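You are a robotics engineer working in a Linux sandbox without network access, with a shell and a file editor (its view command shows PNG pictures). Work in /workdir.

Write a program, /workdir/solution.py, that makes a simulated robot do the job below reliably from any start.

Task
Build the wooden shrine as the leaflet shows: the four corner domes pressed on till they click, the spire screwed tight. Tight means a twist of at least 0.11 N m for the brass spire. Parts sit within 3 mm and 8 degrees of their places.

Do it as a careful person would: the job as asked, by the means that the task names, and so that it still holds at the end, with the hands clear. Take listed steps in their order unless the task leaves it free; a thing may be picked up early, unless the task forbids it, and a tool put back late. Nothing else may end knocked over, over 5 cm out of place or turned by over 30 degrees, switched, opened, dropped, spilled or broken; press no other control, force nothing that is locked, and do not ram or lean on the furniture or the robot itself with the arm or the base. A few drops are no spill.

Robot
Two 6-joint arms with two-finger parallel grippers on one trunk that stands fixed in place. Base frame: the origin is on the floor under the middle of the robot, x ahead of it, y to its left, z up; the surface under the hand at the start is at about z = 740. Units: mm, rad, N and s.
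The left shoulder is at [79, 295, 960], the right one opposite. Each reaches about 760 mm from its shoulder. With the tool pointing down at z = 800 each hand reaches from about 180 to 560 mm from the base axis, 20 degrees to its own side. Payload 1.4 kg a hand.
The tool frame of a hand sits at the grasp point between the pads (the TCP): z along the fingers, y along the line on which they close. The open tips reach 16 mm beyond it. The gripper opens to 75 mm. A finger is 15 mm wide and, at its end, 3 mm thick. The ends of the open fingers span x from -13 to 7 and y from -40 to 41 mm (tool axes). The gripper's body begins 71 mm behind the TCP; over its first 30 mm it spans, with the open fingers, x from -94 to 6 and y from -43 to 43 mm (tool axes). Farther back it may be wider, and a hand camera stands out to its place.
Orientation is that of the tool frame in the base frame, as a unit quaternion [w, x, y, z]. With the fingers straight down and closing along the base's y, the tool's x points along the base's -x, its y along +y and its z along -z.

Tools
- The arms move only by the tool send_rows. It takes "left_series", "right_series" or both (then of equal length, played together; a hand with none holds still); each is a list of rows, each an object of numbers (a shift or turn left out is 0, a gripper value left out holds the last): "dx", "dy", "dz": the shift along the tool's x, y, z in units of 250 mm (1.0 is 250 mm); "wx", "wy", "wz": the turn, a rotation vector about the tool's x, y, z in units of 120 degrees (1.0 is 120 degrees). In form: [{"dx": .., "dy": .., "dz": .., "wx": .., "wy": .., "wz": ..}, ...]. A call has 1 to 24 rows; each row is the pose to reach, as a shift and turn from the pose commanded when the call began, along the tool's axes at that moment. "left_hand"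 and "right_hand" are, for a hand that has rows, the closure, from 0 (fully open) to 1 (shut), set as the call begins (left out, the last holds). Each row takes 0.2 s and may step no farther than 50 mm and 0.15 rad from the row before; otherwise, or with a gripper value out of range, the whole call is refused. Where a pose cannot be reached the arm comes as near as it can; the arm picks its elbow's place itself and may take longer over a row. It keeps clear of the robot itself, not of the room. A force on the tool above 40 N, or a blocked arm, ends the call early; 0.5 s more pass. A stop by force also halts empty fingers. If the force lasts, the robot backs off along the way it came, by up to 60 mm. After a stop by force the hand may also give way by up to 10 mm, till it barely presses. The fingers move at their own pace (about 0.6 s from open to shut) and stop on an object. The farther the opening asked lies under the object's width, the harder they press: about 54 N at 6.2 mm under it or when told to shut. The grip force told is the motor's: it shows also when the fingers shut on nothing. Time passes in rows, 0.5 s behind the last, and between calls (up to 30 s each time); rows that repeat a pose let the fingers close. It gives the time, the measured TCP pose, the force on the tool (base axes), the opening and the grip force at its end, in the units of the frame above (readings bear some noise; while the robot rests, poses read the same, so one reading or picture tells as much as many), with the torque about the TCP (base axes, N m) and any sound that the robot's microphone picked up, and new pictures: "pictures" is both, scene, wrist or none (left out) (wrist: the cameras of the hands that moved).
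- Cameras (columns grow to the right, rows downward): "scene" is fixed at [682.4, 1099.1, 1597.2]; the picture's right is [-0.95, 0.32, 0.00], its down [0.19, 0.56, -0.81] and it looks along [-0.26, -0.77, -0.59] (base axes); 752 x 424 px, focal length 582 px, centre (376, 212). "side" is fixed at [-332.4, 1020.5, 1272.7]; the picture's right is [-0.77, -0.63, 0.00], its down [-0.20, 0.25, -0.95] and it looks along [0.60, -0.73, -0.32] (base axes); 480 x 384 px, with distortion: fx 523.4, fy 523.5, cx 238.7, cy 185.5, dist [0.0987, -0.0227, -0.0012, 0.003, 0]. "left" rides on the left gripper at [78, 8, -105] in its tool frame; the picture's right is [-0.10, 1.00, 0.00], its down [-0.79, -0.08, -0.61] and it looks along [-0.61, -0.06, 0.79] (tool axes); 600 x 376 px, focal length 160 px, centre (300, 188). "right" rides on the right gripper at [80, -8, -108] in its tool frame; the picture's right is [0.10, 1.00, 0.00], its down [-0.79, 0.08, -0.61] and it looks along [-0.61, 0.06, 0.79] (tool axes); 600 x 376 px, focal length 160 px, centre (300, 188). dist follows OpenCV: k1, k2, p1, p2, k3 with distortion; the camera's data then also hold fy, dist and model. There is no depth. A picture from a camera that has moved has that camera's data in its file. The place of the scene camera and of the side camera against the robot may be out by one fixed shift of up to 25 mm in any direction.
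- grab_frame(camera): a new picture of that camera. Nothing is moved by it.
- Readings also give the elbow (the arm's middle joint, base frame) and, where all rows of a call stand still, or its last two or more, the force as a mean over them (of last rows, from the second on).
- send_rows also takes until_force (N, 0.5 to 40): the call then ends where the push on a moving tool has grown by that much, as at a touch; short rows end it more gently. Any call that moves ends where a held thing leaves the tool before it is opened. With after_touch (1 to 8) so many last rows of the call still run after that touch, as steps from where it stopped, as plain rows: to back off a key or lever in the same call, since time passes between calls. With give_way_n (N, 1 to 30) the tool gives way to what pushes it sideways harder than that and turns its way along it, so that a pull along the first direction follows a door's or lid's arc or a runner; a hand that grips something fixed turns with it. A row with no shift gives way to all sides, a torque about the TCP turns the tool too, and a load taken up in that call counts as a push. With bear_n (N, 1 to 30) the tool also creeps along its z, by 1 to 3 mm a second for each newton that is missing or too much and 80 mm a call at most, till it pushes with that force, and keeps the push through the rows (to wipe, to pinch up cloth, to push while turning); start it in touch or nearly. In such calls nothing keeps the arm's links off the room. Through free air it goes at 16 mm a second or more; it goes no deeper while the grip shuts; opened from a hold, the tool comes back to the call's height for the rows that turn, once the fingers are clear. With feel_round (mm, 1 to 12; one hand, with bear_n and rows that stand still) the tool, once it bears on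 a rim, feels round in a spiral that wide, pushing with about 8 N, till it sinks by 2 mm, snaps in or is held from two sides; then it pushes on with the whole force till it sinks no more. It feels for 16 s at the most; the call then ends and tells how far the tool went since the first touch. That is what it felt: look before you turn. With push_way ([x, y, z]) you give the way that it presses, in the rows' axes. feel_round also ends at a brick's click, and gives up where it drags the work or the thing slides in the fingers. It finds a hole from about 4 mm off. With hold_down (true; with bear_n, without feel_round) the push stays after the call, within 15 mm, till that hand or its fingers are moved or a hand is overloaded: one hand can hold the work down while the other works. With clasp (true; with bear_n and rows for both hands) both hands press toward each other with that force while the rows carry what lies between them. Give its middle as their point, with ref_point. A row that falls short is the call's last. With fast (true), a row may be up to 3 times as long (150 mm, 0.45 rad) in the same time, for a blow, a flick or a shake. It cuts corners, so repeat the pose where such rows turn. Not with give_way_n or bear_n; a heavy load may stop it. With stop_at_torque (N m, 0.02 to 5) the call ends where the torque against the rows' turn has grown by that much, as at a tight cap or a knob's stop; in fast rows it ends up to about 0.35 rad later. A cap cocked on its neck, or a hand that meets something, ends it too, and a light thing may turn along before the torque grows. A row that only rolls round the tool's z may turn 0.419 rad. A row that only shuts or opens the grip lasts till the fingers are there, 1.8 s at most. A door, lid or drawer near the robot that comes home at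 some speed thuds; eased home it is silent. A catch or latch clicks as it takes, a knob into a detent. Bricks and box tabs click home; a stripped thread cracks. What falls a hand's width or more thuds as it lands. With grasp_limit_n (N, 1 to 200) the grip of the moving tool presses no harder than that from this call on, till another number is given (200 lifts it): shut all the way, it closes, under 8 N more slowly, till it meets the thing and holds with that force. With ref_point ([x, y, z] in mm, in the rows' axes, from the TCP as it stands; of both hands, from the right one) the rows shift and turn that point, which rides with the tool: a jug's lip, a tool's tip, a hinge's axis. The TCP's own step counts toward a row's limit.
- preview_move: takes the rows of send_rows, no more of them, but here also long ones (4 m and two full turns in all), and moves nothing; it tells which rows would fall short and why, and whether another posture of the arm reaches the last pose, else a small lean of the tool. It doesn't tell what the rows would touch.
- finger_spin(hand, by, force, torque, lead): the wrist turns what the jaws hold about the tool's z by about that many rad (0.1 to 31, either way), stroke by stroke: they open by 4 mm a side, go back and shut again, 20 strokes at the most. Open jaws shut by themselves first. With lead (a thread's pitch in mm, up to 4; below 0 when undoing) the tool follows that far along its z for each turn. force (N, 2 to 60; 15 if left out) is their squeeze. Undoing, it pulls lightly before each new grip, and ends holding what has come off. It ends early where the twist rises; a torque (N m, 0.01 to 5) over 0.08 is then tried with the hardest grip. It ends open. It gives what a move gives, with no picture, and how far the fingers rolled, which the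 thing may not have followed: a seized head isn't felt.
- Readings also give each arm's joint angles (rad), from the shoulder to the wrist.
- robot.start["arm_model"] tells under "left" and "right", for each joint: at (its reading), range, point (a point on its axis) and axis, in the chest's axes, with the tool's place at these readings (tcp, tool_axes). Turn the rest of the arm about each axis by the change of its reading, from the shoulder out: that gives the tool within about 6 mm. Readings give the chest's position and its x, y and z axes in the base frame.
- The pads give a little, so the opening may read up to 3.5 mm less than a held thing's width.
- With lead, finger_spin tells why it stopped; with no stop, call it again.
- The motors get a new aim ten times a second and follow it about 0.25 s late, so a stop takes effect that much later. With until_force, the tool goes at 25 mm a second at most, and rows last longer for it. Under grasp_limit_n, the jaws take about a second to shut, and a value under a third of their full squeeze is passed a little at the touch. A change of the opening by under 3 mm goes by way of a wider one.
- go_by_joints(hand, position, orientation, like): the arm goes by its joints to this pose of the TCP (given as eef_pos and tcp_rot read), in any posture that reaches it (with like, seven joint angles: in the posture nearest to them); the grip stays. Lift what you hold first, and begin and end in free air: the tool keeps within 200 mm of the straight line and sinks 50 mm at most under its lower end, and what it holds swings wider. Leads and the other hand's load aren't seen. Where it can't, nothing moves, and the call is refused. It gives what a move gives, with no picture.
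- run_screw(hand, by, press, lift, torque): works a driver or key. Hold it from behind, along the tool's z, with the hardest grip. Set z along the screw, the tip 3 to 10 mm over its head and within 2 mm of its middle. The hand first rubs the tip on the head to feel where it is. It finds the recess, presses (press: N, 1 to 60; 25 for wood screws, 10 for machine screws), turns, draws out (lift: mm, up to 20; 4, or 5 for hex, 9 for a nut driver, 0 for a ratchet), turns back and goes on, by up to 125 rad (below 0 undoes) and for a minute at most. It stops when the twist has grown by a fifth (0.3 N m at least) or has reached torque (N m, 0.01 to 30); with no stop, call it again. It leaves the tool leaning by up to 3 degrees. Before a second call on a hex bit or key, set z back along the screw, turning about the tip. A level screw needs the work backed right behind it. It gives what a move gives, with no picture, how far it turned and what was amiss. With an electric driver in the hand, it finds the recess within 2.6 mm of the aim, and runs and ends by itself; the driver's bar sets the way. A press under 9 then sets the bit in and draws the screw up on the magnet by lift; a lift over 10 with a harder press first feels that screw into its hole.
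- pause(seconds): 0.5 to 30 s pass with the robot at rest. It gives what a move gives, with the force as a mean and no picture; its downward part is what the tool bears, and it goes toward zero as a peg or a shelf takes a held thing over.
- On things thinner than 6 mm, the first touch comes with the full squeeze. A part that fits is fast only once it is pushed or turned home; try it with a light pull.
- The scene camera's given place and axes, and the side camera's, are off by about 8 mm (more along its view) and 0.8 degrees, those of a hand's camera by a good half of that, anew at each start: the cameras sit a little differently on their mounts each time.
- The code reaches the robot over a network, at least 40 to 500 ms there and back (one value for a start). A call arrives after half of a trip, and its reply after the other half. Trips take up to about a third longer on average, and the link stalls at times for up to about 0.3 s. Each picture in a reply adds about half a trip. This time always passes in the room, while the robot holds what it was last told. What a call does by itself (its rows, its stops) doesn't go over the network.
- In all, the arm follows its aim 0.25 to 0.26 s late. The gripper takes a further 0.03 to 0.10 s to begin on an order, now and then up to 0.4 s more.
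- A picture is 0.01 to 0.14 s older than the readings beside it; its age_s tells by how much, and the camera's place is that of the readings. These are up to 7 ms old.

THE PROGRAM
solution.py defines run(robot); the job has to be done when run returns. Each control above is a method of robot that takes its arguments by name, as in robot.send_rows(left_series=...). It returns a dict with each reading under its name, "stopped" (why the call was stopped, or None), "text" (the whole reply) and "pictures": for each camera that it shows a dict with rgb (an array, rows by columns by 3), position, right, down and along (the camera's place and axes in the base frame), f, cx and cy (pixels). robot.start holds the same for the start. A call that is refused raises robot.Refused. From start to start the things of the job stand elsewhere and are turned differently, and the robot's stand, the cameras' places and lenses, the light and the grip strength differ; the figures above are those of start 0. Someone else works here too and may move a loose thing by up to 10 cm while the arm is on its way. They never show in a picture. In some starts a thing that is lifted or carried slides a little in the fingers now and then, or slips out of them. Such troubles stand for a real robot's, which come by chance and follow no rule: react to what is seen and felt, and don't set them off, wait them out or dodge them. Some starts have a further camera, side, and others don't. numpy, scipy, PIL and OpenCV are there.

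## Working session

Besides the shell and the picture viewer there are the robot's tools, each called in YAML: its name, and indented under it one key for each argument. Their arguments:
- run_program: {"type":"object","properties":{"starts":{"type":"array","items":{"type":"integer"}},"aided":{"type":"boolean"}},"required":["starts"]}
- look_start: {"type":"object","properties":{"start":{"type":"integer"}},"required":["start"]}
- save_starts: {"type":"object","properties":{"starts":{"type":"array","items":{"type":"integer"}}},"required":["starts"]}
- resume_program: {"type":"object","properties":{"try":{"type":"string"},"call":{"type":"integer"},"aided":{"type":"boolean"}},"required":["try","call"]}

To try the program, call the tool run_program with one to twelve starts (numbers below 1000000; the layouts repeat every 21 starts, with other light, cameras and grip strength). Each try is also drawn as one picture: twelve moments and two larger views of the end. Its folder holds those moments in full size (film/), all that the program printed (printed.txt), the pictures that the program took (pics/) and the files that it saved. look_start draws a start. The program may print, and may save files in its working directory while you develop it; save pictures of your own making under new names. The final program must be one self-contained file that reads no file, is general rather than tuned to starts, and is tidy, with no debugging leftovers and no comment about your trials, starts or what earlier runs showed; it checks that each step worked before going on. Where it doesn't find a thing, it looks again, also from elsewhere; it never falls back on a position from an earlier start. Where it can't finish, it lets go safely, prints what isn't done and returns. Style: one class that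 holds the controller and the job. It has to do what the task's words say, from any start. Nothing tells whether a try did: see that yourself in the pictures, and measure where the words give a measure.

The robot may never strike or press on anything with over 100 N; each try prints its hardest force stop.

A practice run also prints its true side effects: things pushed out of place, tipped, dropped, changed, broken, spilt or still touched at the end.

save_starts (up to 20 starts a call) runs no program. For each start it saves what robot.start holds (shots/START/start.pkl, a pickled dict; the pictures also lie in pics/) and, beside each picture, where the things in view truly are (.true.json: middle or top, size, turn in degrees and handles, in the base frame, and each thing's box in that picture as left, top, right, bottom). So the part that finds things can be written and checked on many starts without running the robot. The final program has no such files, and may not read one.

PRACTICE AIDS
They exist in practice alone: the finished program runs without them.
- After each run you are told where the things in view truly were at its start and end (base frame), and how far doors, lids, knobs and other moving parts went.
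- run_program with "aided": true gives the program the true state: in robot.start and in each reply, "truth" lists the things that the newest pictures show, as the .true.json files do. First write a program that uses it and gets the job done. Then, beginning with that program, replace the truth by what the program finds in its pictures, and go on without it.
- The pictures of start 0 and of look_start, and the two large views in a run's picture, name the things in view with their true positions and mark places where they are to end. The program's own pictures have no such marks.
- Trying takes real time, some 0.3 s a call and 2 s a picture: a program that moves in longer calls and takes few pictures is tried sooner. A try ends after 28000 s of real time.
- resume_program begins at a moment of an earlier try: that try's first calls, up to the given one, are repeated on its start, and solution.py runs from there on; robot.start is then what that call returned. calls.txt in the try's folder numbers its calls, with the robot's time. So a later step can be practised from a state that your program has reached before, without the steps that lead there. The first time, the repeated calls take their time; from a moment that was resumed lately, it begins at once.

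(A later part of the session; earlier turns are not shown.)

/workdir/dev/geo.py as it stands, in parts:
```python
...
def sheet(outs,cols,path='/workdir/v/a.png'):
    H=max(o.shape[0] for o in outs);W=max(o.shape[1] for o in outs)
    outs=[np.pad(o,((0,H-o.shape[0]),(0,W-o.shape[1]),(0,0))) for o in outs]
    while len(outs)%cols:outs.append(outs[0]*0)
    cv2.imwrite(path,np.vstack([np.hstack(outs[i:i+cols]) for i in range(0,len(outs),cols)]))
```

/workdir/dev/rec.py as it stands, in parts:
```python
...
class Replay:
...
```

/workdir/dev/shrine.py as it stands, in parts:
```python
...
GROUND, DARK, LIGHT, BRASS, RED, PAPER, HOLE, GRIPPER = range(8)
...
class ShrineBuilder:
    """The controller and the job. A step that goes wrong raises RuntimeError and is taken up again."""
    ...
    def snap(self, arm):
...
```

```bash
cd /workdir/dev; cat ../runs/016_start16/out.txt; cat > maps.py <<'EOF'
from shrine import *
from rec import *
import sys,geo
def colourise(m):
    o=np.zeros(m[DARK].shape+(3,))
    for k,c in((DARK,(0,0,255)),(LIGHT,(0,255,0)),(BRASS,(255,80,0)),(RED,(255,0,255)),(PAPER,(110,110,110))):o+=m[k][...,None]/255*np.array(c)
    return o.clip(0,255).astype('uint8')
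def views(run):
    R=Replay(run);b=ShrineBuilder(R);out=[]
    for i,(a,r) in enumerate(R.log):
        if i and r['pictures']:
            R.n=i-1;out.append(b.snap(b.arms['right' in r['pictures']]))
    return b,out
if __name__=='__main__':
    b,V=views(sys.argv[1]);o=[]
    for i in map(int,sys.argv[2:]):o+=[V[i].rgb[:260,:,::-1],colourise(V[i].maps)[:260]]
    geo.sheet([cv2.resize(x,None,fx=.66,fy=.66,interpolation=cv2.INTER_AREA) for x in o],4)
EOF
python3 maps.py 016_start16 0 1 2 3 4 5 6 7 8 9 10 11
```

```text
right [ 323. -442.  969.] [-0.5  0.1  0.2 -0.4 -0.1 -0.8]
right [ 489. -454. 1020.] [-0.4  0.7 -0.8 -0.2  0.1  0.3]
right [ 494. -238. 1017.] [ 0.2  0.6 -0.6 -0.3 -0.1 -0.4]
right [ 304. -281.  966.] [ 0.1 -0.1  0.4 -0.4  0.1  0.9]
left [304. -69. 969.] [-1.   0.7 -0.7 -0.2 -0.  -0.1]
right [ 437. -118. 1020.] [ 0.4  0.4 -0.5 -0.3  0.   0.1]
left [ 437.   57. 1025.] [-0.6  0.6 -0.7 -0.2  0.   0. ]
right [304.   7. 967.] [ 0.9  0.5 -0.3 -0.3  0.   0.1]
left [305. 200. 970.] [-0.4 -0.   0.3 -0.4 -0.1 -0.6]
left [ 471.  146. 1003.] [-0.4  0.4 -0.3 -0.5  0.3  0.6]
left [ 511.  370. 1022.] [ 0.2  0.7 -0.8 -0.2 -0.1 -0.1]
left [320. 360. 967.] [ 0.3 -0.   0.3 -0.4  0.1  0.8]
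```

View /workdir/v/a.png

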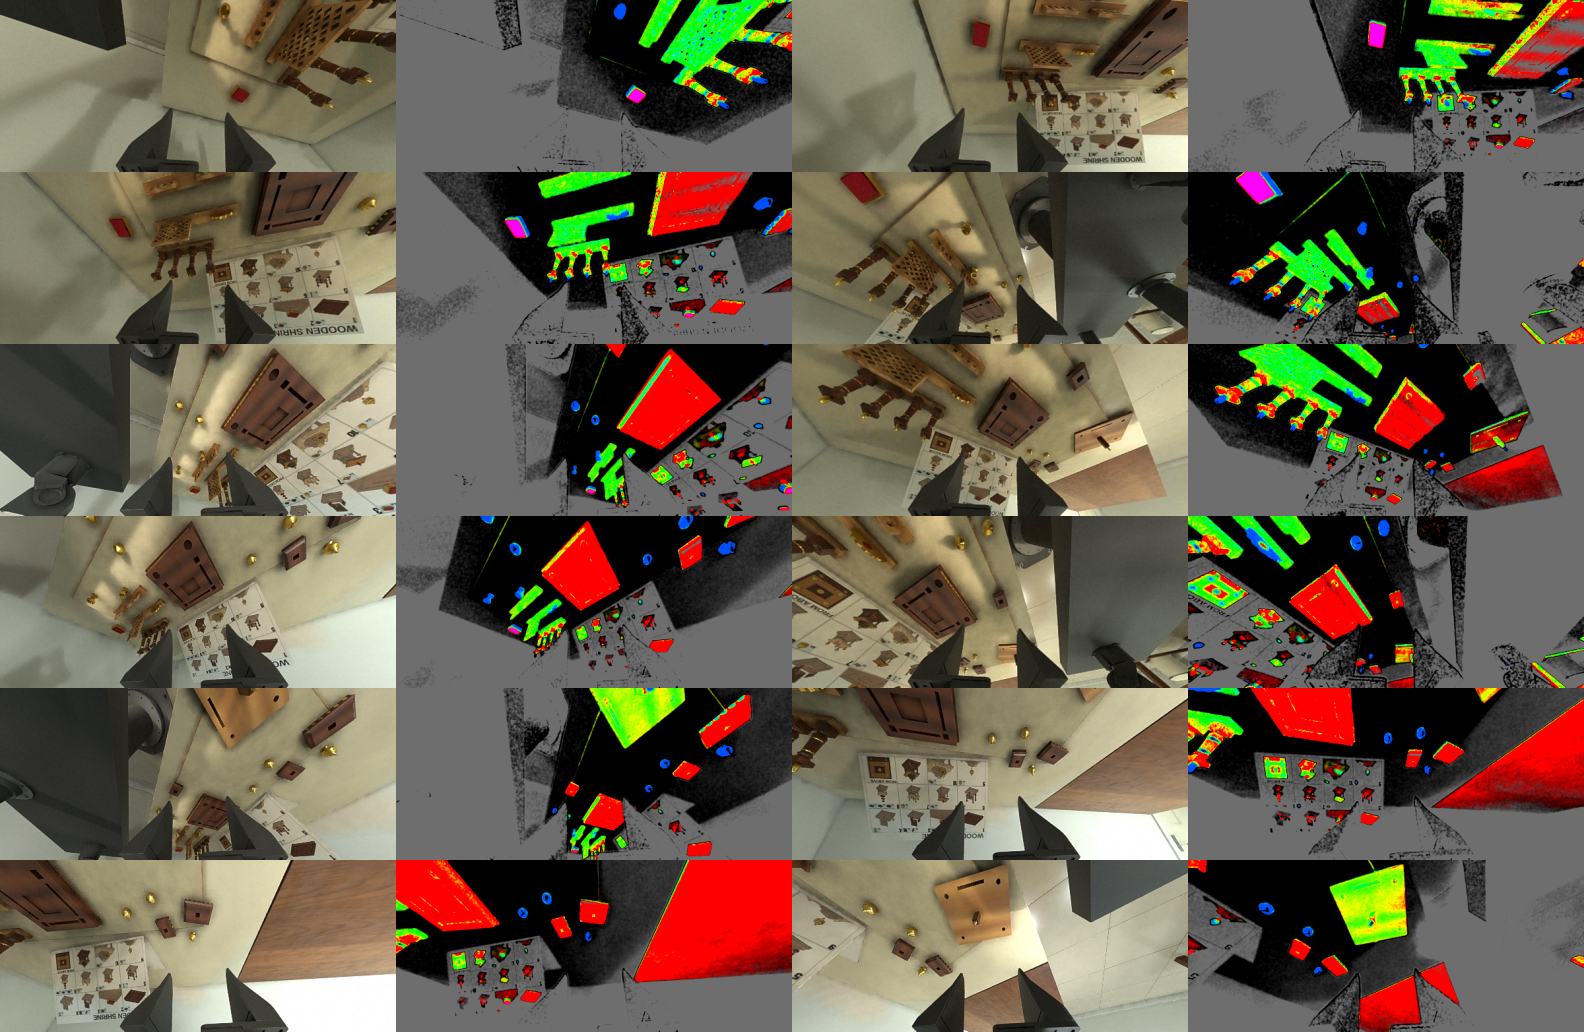

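run_program:
  starts: [1,2,4,6,9,10,11,14,15,17,18,19]
  aided: true

```text
start 1: the program ran to its end; ended at 68 s after 26 calls; force stops 0; side effects: none; picture: runs/017_start1/film.png
truly, at the start (base frame, mm): shrine plinth middle [479.0, -110.0, 766.0], turned -90.0 degrees; red shrine seat middle [256.0, -344.0, 753.0], turned 85.0 degrees; fretted back screen middle [495.0, -410.0, 808.0], turned -90.0 degrees; side railing middle [420.0, -301.0, 776.0], turned -90.0 degrees; small shrine lamp middle [433.0, -229.0, 767.0], turned 169.0 degrees; side railing middle [420.0, -409.0, 776.0], turned -90.0 degrees; small shrine lamp middle [650.0, -473.0, 758.0], turned -6.0 degrees; shrine pillar middle [575.0, -327.0, 827.0], turned -90.0 degrees; shrine pillar middle [575.0, -379.0, 827.0], turned -90.0 degrees; shrine pillar middle [575.0, -431.0, 827.0], turned -90.0 degrees; shrine pillar middle [575.0, -483.0, 827.0], turned -90.0 degrees; shrine roof middle [520.0, 95.0, 791.0], turned -90.0 degrees; large tower tier middle [326.0, 247.0, 759.0], turned 28.0 degrees; middle tower tier middle [390.0, 79.0, 759.0], turned -84.0 degrees; small tower tier middle [453.0, 236.0, 759.0], turned 163.0 degrees; brass arch crest middle [495.0, -285.0, 772.0], turned -90.0 degrees
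truly, at the end (base frame, mm): shrine plinth middle [479.0, -110.0, 766.0], turned -90.0 degrees; red shrine seat middle [256.0, -344.0, 753.0], turned 85.0 degrees; fretted back screen middle [495.0, -410.0, 808.0], turned -90.0 degrees; side railing middle [420.0, -301.0, 776.0], turned -90.0 degrees; small shrine lamp middle [433.0, -229.0, 767.0], turned 169.0 degrees; side railing middle [420.0, -409.0, 776.0], turned -90.0 degrees; small shrine lamp middle [650.0, -473.0, 758.0], turned -6.0 degrees; shrine pillar middle [575.0, -327.0, 827.0], turned -90.0 degrees; shrine pillar middle [575.0, -379.0, 827.0], turned -90.0 degrees; shrine pillar middle [575.0, -431.0, 827.0], turned -90.0 degrees; shrine pillar middle [575.0, -483.0, 827.0], turned -90.0 degrees; shrine roof middle [520.0, 95.0, 791.0], turned -90.0 degrees; large tower tier middle [326.0, 247.0, 759.0], turned 28.0 degrees; middle tower tier middle [390.0, 79.0, 759.0], turned -84.0 degrees; small tower tier middle [453.0, 236.0, 759.0], turned 163.0 degrees; brass arch crest middle [495.0, -285.0, 772.0], turned -90.0 degrees
5220 56 3

start 2: the program ran to its end; ended at 67 s after 28 calls; force stops 0; side effects: none; picture: runs/017_start2/film.png
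truly, at the start (base frame, mm): shrine plinth middle [378.0, -118.0, 762.0], turned -85.0 degrees; red shrine seat middle [605.0, -142.0, 762.0], turned -125.0 degrees; fretted back screen middle [545.0, -410.0, 808.0], turned -90.0 degrees; side railing middle [470.0, -301.0, 776.0], turned -90.0 degrees; small shrine lamp middle [322.0, -342.0, 758.0], turned 80.0 degrees; side railing middle [470.0, -409.0, 776.0], turned -90.0 degrees; small shrine lamp middle [456.0, -565.0, 758.0], turned -41.0 degrees; shrine pillar middle [625.0, -327.0, 827.0], turned -90.0 degrees; shrine pillar middle [625.0, -379.0, 827.0], turned -90.0 degrees; shrine pillar middle [625.0, -431.0, 827.0], turned -90.0 degrees; shrine pillar middle [625.0, -483.0, 827.0], turned -90.0 degrees; shrine roof middle [570.0, 95.0, 791.0], turned -90.0 degrees; large tower tier middle [679.0, 231.0, 756.0], turned 28.0 degrees; middle tower tier middle [315.0, 212.0, 755.0], turned 66.0 degrees; small tower tier middle [583.0, 314.0, 755.0], turned 70.0 degrees; brass arch crest middle [545.0, -285.0, 772.0], turned -90.0 degrees
truly, at the end (base frame, mm): shrine plinth middle [378.0, -118.0, 762.0], turned -85.0 degrees; red shrine seat middle [605.0, -142.0, 762.0], turned -125.0 degrees; fretted back screen middle [545.0, -410.0, 808.0], turned -90.0 degrees; side railing middle [470.0, -301.0, 776.0], turned -90.0 degrees; small shrine lamp middle [322.0, -342.0, 758.0], turned 80.0 degrees; side railing middle [470.0, -409.0, 776.0], turned -90.0 degrees; small shrine lamp middle [456.0, -565.0, 758.0], turned -41.0 degrees; shrine pillar middle [625.0, -327.0, 827.0], turned -90.0 degrees; shrine pillar middle [625.0, -379.0, 827.0], turned -90.0 degrees; shrine pillar middle [625.0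, -431.0, 827.0], turned -90.0 degrees; shrine pillar middle [625.0, -483.0, 827.0], turned -90.0 degrees; shrine roof middle [570.0, 95.0, 791.0], turned -90.0 degrees; large tower tier middle [679.0, 231.0, 756.0], turned 28.0 degrees; middle tower tier middle [315.0, 212.0, 755.0], turned 66.0 degrees; small tower tier middle [583.0, 314.0, 755.0], turned 70.0 degrees; brass arch crest middle [545.0, -285.0, 772.0], turned -90.0 degrees
5223 56 3

start 4: the program ran to its end; ended at 81 s after 30 calls; force stops 0; side effects: none; picture: runs/017_start4/film.png
truly, at the start (base frame, mm): shrine plinth middle [486.0, -35.0, 766.0], turned -103.0 degrees; red shrine seat middle [266.0, -9.0, 757.0], turned -76.0 degrees; fretted back screen middle [495.0, -310.0, 808.0], turned -90.0 degrees; side railing middle [420.0, -201.0, 776.0], turned -90.0 degrees; small shrine lamp middle [457.0, -393.0, 767.0], turned 66.0 degrees; side railing middle [420.0, -309.0, 776.0], turned -90.0 degrees; small shrine lamp middle [622.0, -278.0, 758.0], turned 105.0 degrees; shrine pillar middle [575.0, -227.0, 827.0], turned -90.0 degrees; shrine pillar middle [575.0, -279.0, 827.0], turned -90.0 degrees; shrine pillar middle [575.0, -331.0, 827.0], turned -90.0 degrees; shrine pillar middle [575.0, -383.0, 827.0], turned -90.0 degrees; shrine roof middle [520.0, 195.0, 791.0], turned -90.0 degrees; large tower tier middle [594.0, 429.0, 755.0], turned 31.0 degrees; middle tower tier middle [391.0, 400.0, 757.0], turned 164.0 degrees; small tower tier middle [270.0, 194.0, 755.0], turned -135.0 degrees; brass arch crest middle [495.0, -185.0, 772.0], turned -90.0 degrees
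truly, at the end (base frame, mm): shrine plinth middle [486.0, -35.0, 766.0], turned -103.0 degrees; red shrine seat middle [266.0, -9.0, 757.0], turned -76.0 degrees; fretted back screen middle [495.0, -310.0, 808.0], turned -90.0 degrees; side railing middle [420.0, -201.0, 776.0], turned -90.0 degrees; small shrine lamp middle [457.0, -393.0, 767.0], turned 66.0 degrees; side railing middle [420.0, -309.0, 776.0], turned -90.0 degrees; small shrine lamp middle [622.0, -278.0, 758.0], turned 105.0 degrees; shrine pillar middle [575.0, -227.0, 827.0], turned -90.0 degrees; shrine pillar middle [575.0, -279.0, 827.0], turned -90.0 degrees; shrine pillar middle [575.0, -331.0, 827.0], turned -90.0 degrees; shrine pillar middle [575.0, -383.0, 827.0], turned -90.0 degrees; shrine roof middle [520.0, 195.0, 791.0], turned -90.0 degrees; large tower tier middle [594.0, 429.0, 755.0], turned 31.0 degrees; middle tower tier middle [391.0, 400.0, 757.0], turned 164.0 degrees; small tower tier middle [270.0, 194.0, 755.0], turned -135.0 degrees; brass arch crest middle [495.0, -185.0, 772.0], turned -90.0 degrees
5223 66 3

start 6: the program ran to its end; ended at 74 s after 28 calls; force stops 0; side effects: none; picture: runs/017_start6/film.png
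truly, at the start (base frame, mm): shrine plinth middle [429.0, -160.0, 766.0], turned -90.0 degrees; red shrine seat middle [348.0, -550.0, 762.0], turned -97.0 degrees; fretted back screen middle [445.0, -460.0, 808.0], turned -90.0 degrees; side railing middle [370.0, -351.0, 776.0], turned -90.0 degrees; small shrine lamp middle [211.0, -225.0, 758.0], turned 146.0 degrees; side railing middle [370.0, -459.0, 776.0], turned -90.0 degrees; small shrine lamp middle [415.0, -579.0, 758.0], turned -154.0 degrees; shrine pillar middle [525.0, -377.0, 827.0], turned -90.0 degrees; shrine pillar middle [525.0, -429.0, 827.0], turned -90.0 degrees; shrine pillar middle [525.0, -481.0, 827.0], turned -90.0 degrees; shrine pillar middle [525.0, -533.0, 827.0], turned -90.0 degrees; shrine roof middle [380.0, 40.0, 791.0], turned 17.0 degrees; large tower tier middle [501.0, 244.0, 758.0], turned -122.0 degrees; middle tower tier middle [681.0, 170.0, 750.0], turned 32.0 degrees; small tower tier middle [312.0, 212.0, 759.0], turned -65.0 degrees; brass arch crest middle [445.0, -335.0, 772.0], turned -90.0 degrees
truly, at the end (base frame, mm): shrine plinth middle [429.0, -160.0, 766.0], turned -90.0 degrees; red shrine seat middle [348.0, -550.0, 762.0], turned -97.0 degrees; fretted back screen middle [445.0, -460.0, 808.0], turned -90.0 degrees; side railing middle [370.0, -351.0, 776.0], turned -90.0 degrees; small shrine lamp middle [211.0, -225.0, 758.0], turned 146.0 degrees; side railing middle [370.0, -459.0, 776.0], turned -90.0 degrees; small shrine lamp middle [415.0, -579.0, 758.0], turned -154.0 degrees; shrine pillar middle [525.0, -377.0, 827.0], turned -90.0 degrees; shrine pillar middle [525.0, -429.0, 827.0], turned -90.0 degrees; shrine pillar middle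 [525.0, -481.0, 827.0], turned -90.0 degrees; shrine pillar middle [525.0, -533.0, 827.0], turned -90.0 degrees; shrine roof middle [380.0, 40.0, 791.0], turned 17.0 degrees; large tower tier middle [501.0, 244.0, 758.0], turned -122.0 degrees; middle tower tier middle [681.0, 170.0, 750.0], turned 32.0 degrees; small tower tier middle [312.0, 212.0, 759.0], turned -65.0 degrees; brass arch crest middle [445.0, -335.0, 772.0], turned -90.0 degrees
5242 64 3

start 9: the program ran to its end; ended at 95 s after 30 calls; force stops 0; side effects: none; picture: runs/017_start9/film.png
truly, at the start (base frame, mm): shrine plinth middle [368.0, -61.0, 766.0], turned 97.0 degrees; red shrine seat middle [280.0, -369.0, 760.0], turned 46.0 degrees; fretted back screen middle [495.0, -360.0, 808.0], turned -90.0 degrees; side railing middle [420.0, -251.0, 776.0], turned -90.0 degrees; small shrine lamp middle [428.0, -535.0, 758.0], turned 70.0 degrees; side railing middle [420.0, -359.0, 776.0], turned -90.0 degrees; small shrine lamp middle [390.0, -420.0, 767.0], turned -22.0 degrees; shrine pillar middle [575.0, -277.0, 827.0], turned -90.0 degrees; shrine pillar middle [575.0, -329.0, 827.0], turned -90.0 degrees; shrine pillar middle [575.0, -381.0, 827.0], turned -90.0 degrees; shrine pillar middle [575.0, -433.0, 827.0], turned -90.0 degrees; shrine roof middle [520.0, 145.0, 791.0], turned -90.0 degrees; large tower tier middle [551.0, 335.0, 759.0], turned -111.0 degrees; middle tower tier middle [291.0, 99.0, 759.0], turned -162.0 degrees; small tower tier middle [570.0, -74.0, 759.0], turned 38.0 degrees; brass arch crest middle [495.0, -235.0, 772.0], turned -90.0 degrees
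truly, at the end (base frame, mm): shrine plinth middle [368.0, -61.0, 766.0], turned 97.0 degrees; red shrine seat middle [280.0, -369.0, 760.0], turned 46.0 degrees; fretted back screen middle [495.0, -360.0, 808.0], turned -90.0 degrees; side railing middle [420.0, -251.0, 776.0], turned -90.0 degrees; small shrine lamp middle [428.0, -535.0, 758.0], turned 70.0 degrees; side railing middle [420.0, -359.0, 776.0], turned -90.0 degrees; small shrine lamp middle [390.0, -420.0, 767.0], turned -22.0 degrees; shrine pillar middle [575.0, -277.0, 827.0], turned -90.0 degrees; shrine pillar middle [575.0, -329.0, 827.0], turned -90.0 degrees; shrine pillar middle [575.0, -381.0, 827.0], turned -90.0 degrees; shrine pillar middle [575.0, -433.0, 827.0], turned -90.0 degrees; shrine roof middle [520.0, 145.0, 791.0], turned -90.0 degrees; large tower tier middle [551.0, 335.0, 759.0], turned -111.0 degrees; middle tower tier middle [291.0, 99.0, 759.0], turned -162.0 degrees; small tower tier middle [570.0, -74.0, 759.0], turned 38.0 degrees; brass arch crest middle [495.0, -235.0, 772.0], turned -90.0 degrees
5223 74 3

start 10: the program ran to its end; ended at 84 s after 30 calls; force stops 0; side effects: none; picture: runs/017_start10/film.png
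truly, at the start (base frame, mm): shrine plinth middle [429.0, 40.0, 766.0], turned -90.0 degrees; red shrine seat middle [294.0, -51.0, 762.0], turned 79.0 degrees; fretted back screen middle [445.0, -260.0, 808.0], turned -90.0 degrees; side railing middle [370.0, -151.0, 776.0], turned -90.0 degrees; small shrine lamp middle [587.0, -321.0, 750.0], turned 91.0 degrees; side railing middle [370.0, -259.0, 776.0], turned -90.0 degrees; small shrine lamp middle [208.0, -12.0, 758.0], turned -116.0 degrees; shrine pillar middle [525.0, -177.0, 827.0], turned -90.0 degrees; shrine pillar middle [525.0, -229.0, 827.0], turned -90.0 degrees; shrine pillar middle [525.0, -281.0, 827.0], turned -90.0 degrees; shrine pillar middle [525.0, -333.0, 827.0], turned -90.0 degrees; shrine roof middle [467.0, 220.0, 791.0], turned -8.0 degrees; large tower tier middle [670.0, 288.0, 750.0], turned -8.0 degrees; middle tower tier middle [387.0, 419.0, 759.0], turned 166.0 degrees; small tower tier middle [278.0, 377.0, 759.0], turned 52.0 degrees; brass arch crest middle [445.0, -135.0, 772.0], turned -90.0 degrees
truly, at the end (base frame, mm): shrine plinth middle [429.0, 40.0, 766.0], turned -90.0 degrees; red shrine seat middle [294.0, -51.0, 762.0], turned 79.0 degrees; fretted back screen middle [445.0, -260.0, 808.0], turned -90.0 degrees; side railing middle [370.0, -151.0, 776.0], turned -90.0 degrees; small shrine lamp middle [587.0, -321.0, 750.0], turned 91.0 degrees; side railing middle [370.0, -259.0, 776.0], turned -90.0 degrees; small shrine lamp middle [208.0, -12.0, 758.0], turned -116.0 degrees; shrine pillar middle [525.0, -177.0, 827.0], turned -90.0 degrees; shrine pillar middle [525.0, -229.0, 827.0], turned -90.0 degrees; shrine pillar middle [525.0, -281.0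, 827.0], turned -90.0 degrees; shrine pillar middle [525.0, -333.0, 827.0], turned -90.0 degrees; shrine roof middle [467.0, 220.0, 791.0], turned -8.0 degrees; large tower tier middle [670.0, 288.0, 750.0], turned -8.0 degrees; middle tower tier middle [387.0, 419.0, 759.0], turned 166.0 degrees; small tower tier middle [278.0, 377.0, 759.0], turned 52.0 degrees; brass arch crest middle [445.0, -135.0, 772.0], turned -90.0 degrees
5244 67 3

start 11: the program ran to its end; ended at 90 s after 30 calls; force stops 0; side effects: none; picture: runs/017_start11/film.png
truly, at the start (base frame, mm): shrine plinth middle [500.0, -93.0, 766.0], turned -179.0 degrees; red shrine seat middle [364.0, -40.0, 762.0], turned 6.0 degrees; fretted back screen middle [495.0, -360.0, 808.0], turned -90.0 degrees; side railing middle [420.0, -251.0, 776.0], turned -90.0 degrees; small shrine lamp middle [327.0, -414.0, 767.0], turned -56.0 degrees; side railing middle [420.0, -359.0, 776.0], turned -90.0 degrees; small shrine lamp middle [364.0, -144.0, 767.0], turned -10.0 degrees; shrine pillar middle [575.0, -277.0, 827.0], turned -90.0 degrees; shrine pillar middle [575.0, -329.0, 827.0], turned -90.0 degrees; shrine pillar middle [575.0, -381.0, 827.0], turned -90.0 degrees; shrine pillar middle [575.0, -433.0, 827.0], turned -90.0 degrees; shrine roof middle [520.0, 145.0, 791.0], turned -90.0 degrees; large tower tier middle [631.0, 337.0, 755.0], turned 90.0 degrees; middle tower tier middle [451.0, 308.0, 759.0], turned -127.0 degrees; small tower tier middle [356.0, 261.0, 759.0], turned -145.0 degrees; brass arch crest middle [495.0, -235.0, 772.0], turned -90.0 degrees
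truly, at the end (base frame, mm): shrine plinth middle [500.0, -93.0, 766.0], turned -179.0 degrees; red shrine seat middle [364.0, -40.0, 762.0], turned 6.0 degrees; fretted back screen middle [495.0, -360.0, 808.0], turned -90.0 degrees; side railing middle [420.0, -251.0, 776.0], turned -90.0 degrees; small shrine lamp middle [327.0, -414.0, 767.0], turned -56.0 degrees; side railing middle [420.0, -359.0, 776.0], turned -90.0 degrees; small shrine lamp middle [364.0, -144.0, 767.0], turned -10.0 degrees; shrine pillar middle [575.0, -277.0, 827.0], turned -90.0 degrees; shrine pillar middle [575.0, -329.0, 827.0], turned -90.0 degrees; shrine pillar middle [575.0, -381.0, 827.0], turned -90.0 degrees; shrine pillar middle [575.0, -433.0, 827.0], turned -90.0 degrees; shrine roof middle [520.0, 145.0, 791.0], turned -90.0 degrees; large tower tier middle [631.0, 337.0, 755.0], turned 90.0 degrees; middle tower tier middle [451.0, 308.0, 759.0], turned -127.0 degrees; small tower tier middle [356.0, 261.0, 759.0], turned -145.0 degrees; brass arch crest middle [495.0, -235.0, 772.0], turned -90.0 degrees
5269 68 3

start 14: the program ran to its end; ended at 82 s after 30 calls; force stops 0; side effects: none; picture: runs/017_start14/film.png
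truly, at the start (base frame, mm): shrine plinth middle [529.0, -103.0, 766.0], turned -90.0 degrees; red shrine seat middle [667.0, -556.0, 753.0], turned 173.0 degrees; fretted back screen middle [543.0, -404.0, 808.0], turned -90.0 degrees; side railing middle [469.0, -294.0, 776.0], turned -90.0 degrees; small shrine lamp middle [414.0, -136.0, 767.0], turned 31.0 degrees; side railing middle [468.0, -402.0, 776.0], turned -90.0 degrees; small shrine lamp middle [394.0, -536.0, 750.0], turned -18.0 degrees; shrine pillar middle [624.0, -321.0, 827.0], turned -90.0 degrees; shrine pillar middle [623.0, -373.0, 827.0], turned -90.0 degrees; shrine pillar middle [623.0, -425.0, 827.0], turned -90.0 degrees; shrine pillar middle [623.0, -477.0, 827.0], turned -90.0 degrees; shrine roof middle [571.0, 101.0, 791.0], turned -90.0 degrees; large tower tier middle [512.0, 278.0, 759.0], turned 79.0 degrees; middle tower tier middle [323.0, 196.0, 756.0], turned 60.0 degrees; small tower tier middle [394.0, 55.0, 759.0], turned -85.0 degrees; brass arch crest middle [544.0, -279.0, 772.0], turned -90.0 degrees
truly, at the end (base frame, mm): shrine plinth middle [529.0, -103.0, 766.0], turned -90.0 degrees; red shrine seat middle [667.0, -556.0, 753.0], turned 173.0 degrees; fretted back screen middle [543.0, -404.0, 808.0], turned -90.0 degrees; side railing middle [469.0, -294.0, 776.0], turned -90.0 degrees; small shrine lamp middle [414.0, -136.0, 767.0], turned 31.0 degrees; side railing middle [468.0, -402.0, 776.0], turned -90.0 degrees; small shrine lamp middle [394.0, -536.0, 750.0], turned -18.0 degrees; shrine pillar middle [624.0, -321.0, 827.0], turned -90.0 degrees; shrine pillar middle [623.0, -373.0, 827.0], turned -90.0 degrees; shrine pillar middle [623.0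, -425.0, 827.0], turned -90.0 degrees; shrine pillar middle [623.0, -477.0, 827.0], turned -90.0 degrees; shrine roof middle [571.0, 101.0, 791.0], turned -90.0 degrees; large tower tier middle [512.0, 278.0, 759.0], turned 79.0 degrees; middle tower tier middle [323.0, 196.0, 756.0], turned 60.0 degrees; small tower tier middle [394.0, 55.0, 759.0], turned -85.0 degrees; brass arch crest middle [544.0, -279.0, 772.0], turned -90.0 degrees
5267 65 3

start 15: the program ran to its end; ended at 84 s after 30 calls; force stops 0; side effects: none; picture: runs/017_start15/film.png
truly, at the start (base frame, mm): shrine plinth middle [529.0, -10.0, 766.0], turned -90.0 degrees; red shrine seat middle [385.0, -60.0, 762.0], turned -4.0 degrees; fretted back screen middle [545.0, -310.0, 808.0], turned -90.0 degrees; side railing middle [470.0, -201.0, 776.0], turned -90.0 degrees; small shrine lamp middle [511.0, -442.0, 758.0], turned 180.0 degrees; side railing middle [470.0, -309.0, 776.0], turned -90.0 degrees; small shrine lamp middle [307.0, -164.0, 750.0], turned -88.0 degrees; shrine pillar middle [625.0, -227.0, 827.0], turned -90.0 degrees; shrine pillar middle [625.0, -279.0, 827.0], turned -90.0 degrees; shrine pillar middle [625.0, -331.0, 827.0], turned -90.0 degrees; shrine pillar middle [625.0, -383.0, 827.0], turned -90.0 degrees; shrine roof middle [570.0, 195.0, 791.0], turned -90.0 degrees; large tower tier middle [774.0, 290.0, 750.0], turned 97.0 degrees; middle tower tier middle [359.0, 309.0, 759.0], turned -22.0 degrees; small tower tier middle [389.0, 20.0, 759.0], turned -152.0 degrees; brass arch crest middle [545.0, -185.0, 772.0], turned -90.0 degrees
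truly, at the end (base frame, mm): shrine plinth middle [529.0, -10.0, 766.0], turned -90.0 degrees; red shrine seat middle [385.0, -60.0, 762.0], turned -4.0 degrees; fretted back screen middle [545.0, -310.0, 808.0], turned -90.0 degrees; side railing middle [470.0, -201.0, 776.0], turned -90.0 degrees; small shrine lamp middle [511.0, -442.0, 758.0], turned 180.0 degrees; side railing middle [470.0, -309.0, 776.0], turned -90.0 degrees; small shrine lamp middle [307.0, -164.0, 750.0], turned -88.0 degrees; shrine pillar middle [625.0, -227.0, 827.0], turned -90.0 degrees; shrine pillar middle [625.0, -279.0, 827.0], turned -90.0 degrees; shrine pillar middle [625.0, -331.0, 827.0], turned -90.0 degrees; shrine pillar middle [625.0, -383.0, 827.0], turned -90.0 degrees; shrine roof middle [570.0, 195.0, 791.0], turned -90.0 degrees; large tower tier middle [774.0, 290.0, 750.0], turned 97.0 degrees; middle tower tier middle [359.0, 309.0, 759.0], turned -22.0 degrees; small tower tier middle [389.0, 20.0, 759.0], turned -152.0 degrees; brass arch crest middle [545.0, -185.0, 772.0], turned -90.0 degrees
5243 68 3

start 17: the program ran to its end; ended at 94 s after 30 calls; force stops 0; side effects: none; picture: runs/017_start17/film.png
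truly, at the start (base frame, mm): shrine plinth middle [479.0, -110.0, 766.0], turned -90.0 degrees; red shrine seat middle [420.0, -532.0, 758.0], turned 158.0 degrees; fretted back screen middle [495.0, -410.0, 808.0], turned -90.0 degrees; side railing middle [420.0, -301.0, 776.0], turned -90.0 degrees; small shrine lamp middle [529.0, -335.0, 767.0], turned -169.0 degrees; side railing middle [420.0, -409.0, 776.0], turned -90.0 degrees; small shrine lamp middle [507.0, -497.0, 767.0], turned -45.0 degrees; shrine pillar middle [575.0, -327.0, 827.0], turned -90.0 degrees; shrine pillar middle [575.0, -379.0, 827.0], turned -90.0 degrees; shrine pillar middle [575.0, -431.0, 827.0], turned -90.0 degrees; shrine pillar middle [575.0, -483.0, 827.0], turned -90.0 degrees; shrine roof middle [520.0, 95.0, 791.0], turned -90.0 degrees; large tower tier middle [579.0, 261.0, 759.0], turned 83.0 degrees; middle tower tier middle [397.0, 117.0, 759.0], turned -107.0 degrees; small tower tier middle [329.0, 176.0, 759.0], turned 1.0 degrees; brass arch crest middle [495.0, -285.0, 772.0], turned -90.0 degrees
truly, at the end (base frame, mm): shrine plinth middle [479.0, -110.0, 766.0], turned -90.0 degrees; red shrine seat middle [420.0, -532.0, 758.0], turned 158.0 degrees; fretted back screen middle [495.0, -410.0, 808.0], turned -90.0 degrees; side railing middle [420.0, -301.0, 776.0], turned -90.0 degrees; small shrine lamp middle [529.0, -335.0, 767.0], turned -169.0 degrees; side railing middle [420.0, -409.0, 776.0], turned -90.0 degrees; small shrine lamp middle [507.0, -497.0, 767.0], turned -45.0 degrees; shrine pillar middle [575.0, -327.0, 827.0], turned -90.0 degrees; shrine pillar middle [575.0, -379.0, 827.0], turned -90.0 degrees; shrine pillar middle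 [575.0, -431.0, 827.0], turned -90.0 degrees; shrine pillar middle [575.0, -483.0, 827.0], turned -90.0 degrees; shrine roof middle [520.0, 95.0, 791.0], turned -90.0 degrees; large tower tier middle [579.0, 261.0, 759.0], turned 83.0 degrees; middle tower tier middle [397.0, 117.0, 759.0], turned -107.0 degrees; small tower tier middle [329.0, 176.0, 759.0], turned 1.0 degrees; brass arch crest middle [495.0, -285.0, 772.0], turned -90.0 degrees
5269 69 3

start 18: the program ran to its end; ended at 93 s after 30 calls; force stops 0; side effects: none; picture: runs/017_start18/film.png
truly, at the start (base frame, mm): shrine plinth middle [479.0, -110.0, 766.0], turned -90.0 degrees; red shrine seat middle [316.0, -229.0, 762.0], turned 142.0 degrees; fretted back screen middle [495.0, -410.0, 808.0], turned -90.0 degrees; side railing middle [420.0, -301.0, 776.0], turned -90.0 degrees; small shrine lamp middle [462.0, -339.0, 767.0], turned -135.0 degrees; side railing middle [420.0, -409.0, 776.0], turned -90.0 degrees; small shrine lamp middle [426.0, -529.0, 758.0], turned -98.0 degrees; shrine pillar middle [575.0, -327.0, 827.0], turned -90.0 degrees; shrine pillar middle [575.0, -379.0, 827.0], turned -90.0 degrees; shrine pillar middle [575.0, -431.0, 827.0], turned -90.0 degrees; shrine pillar middle [575.0, -483.0, 827.0], turned -90.0 degrees; shrine roof middle [520.0, 95.0, 791.0], turned -90.0 degrees; large tower tier middle [605.0, 306.0, 757.0], turned 137.0 degrees; middle tower tier middle [315.0, 250.0, 759.0], turned -87.0 degrees; small tower tier middle [272.0, -95.0, 755.0], turned -68.0 degrees; brass arch crest middle [495.0, -285.0, 772.0], turned -90.0 degrees
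truly, at the end (base frame, mm): shrine plinth middle [479.0, -110.0, 766.0], turned -90.0 degrees; red shrine seat middle [316.0, -229.0, 762.0], turned 142.0 degrees; fretted back screen middle [495.0, -410.0, 808.0], turned -90.0 degrees; side railing middle [420.0, -301.0, 776.0], turned -90.0 degrees; small shrine lamp middle [462.0, -339.0, 767.0], turned -135.0 degrees; side railing middle [420.0, -409.0, 776.0], turned -90.0 degrees; small shrine lamp middle [426.0, -529.0, 758.0], turned -98.0 degrees; shrine pillar middle [575.0, -327.0, 827.0], turned -90.0 degrees; shrine pillar middle [575.0, -379.0, 827.0], turned -90.0 degrees; shrine pillar middle [575.0, -431.0, 827.0], turned -90.0 degrees; shrine pillar middle [575.0, -483.0, 827.0], turned -90.0 degrees; shrine roof middle [520.0, 95.0, 791.0], turned -90.0 degrees; large tower tier middle [605.0, 306.0, 757.0], turned 137.0 degrees; middle tower tier middle [315.0, 250.0, 759.0], turned -87.0 degrees; small tower tier middle [272.0, -95.0, 755.0], turned -68.0 degrees; brass arch crest middle [495.0, -285.0, 772.0], turned -90.0 degrees
5266 71 3

start 19: the program ran to its end; ended at 83 s after 30 calls; force stops 0; side effects: none; picture: runs/017_start19/film.png
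truly, at the start (base frame, mm): shrine plinth middle [479.0, 40.0, 766.0], turned -90.0 degrees; red shrine seat middle [302.0, -132.0, 762.0], turned 134.0 degrees; fretted back screen middle [495.0, -260.0, 808.0], turned -90.0 degrees; side railing middle [420.0, -151.0, 776.0], turned -90.0 degrees; small shrine lamp middle [646.0, -208.0, 758.0], turned -39.0 degrees; side railing middle [420.0, -259.0, 776.0], turned -90.0 degrees; small shrine lamp middle [459.0, -211.0, 767.0], turned -94.0 degrees; shrine pillar middle [575.0, -177.0, 827.0], turned -90.0 degrees; shrine pillar middle [575.0, -229.0, 827.0], turned -90.0 degrees; shrine pillar middle [575.0, -281.0, 827.0], turned -90.0 degrees; shrine pillar middle [575.0, -333.0, 827.0], turned -90.0 degrees; shrine roof middle [520.0, 245.0, 791.0], turned -90.0 degrees; large tower tier middle [474.0, 437.0, 759.0], turned 142.0 degrees; middle tower tier middle [393.0, 232.0, 759.0], turned -4.0 degrees; small tower tier middle [650.0, 343.0, 750.0], turned -78.0 degrees; brass arch crest middle [495.0, -135.0, 772.0], turned -90.0 degrees
truly, at the end (base frame, mm): shrine plinth middle [479.0, 40.0, 766.0], turned -90.0 degrees; red shrine seat middle [302.0, -132.0, 762.0], turned 134.0 degrees; fretted back screen middle [495.0, -260.0, 808.0], turned -90.0 degrees; side railing middle [420.0, -151.0, 776.0], turned -90.0 degrees; small shrine lamp middle [646.0, -208.0, 758.0], turned -39.0 degrees; side railing middle [420.0, -259.0, 776.0], turned -90.0 degrees; small shrine lamp middle [459.0, -211.0, 767.0], turned -94.0 degrees; shrine pillar middle [575.0, -177.0, 827.0], turned -90.0 degrees; shrine pillar middle [575.0, -229.0, 827.0], turned -90.0 degrees; shrine pillar middle [575.0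, -281.0, 827.0], turned -90.0 degrees; shrine pillar middle [575.0, -333.0, 827.0], turned -90.0 degrees; shrine roof middle [520.0, 245.0, 791.0], turned -90.0 degrees; large tower tier middle [474.0, 437.0, 759.0], turned 142.0 degrees; middle tower tier middle [393.0, 232.0, 759.0], turned -4.0 degrees; small tower tier middle [650.0, 343.0, 750.0], turned -78.0 degrees; brass arch crest middle [495.0, -135.0, 772.0], turned -90.0 degrees
5244 68 3
```

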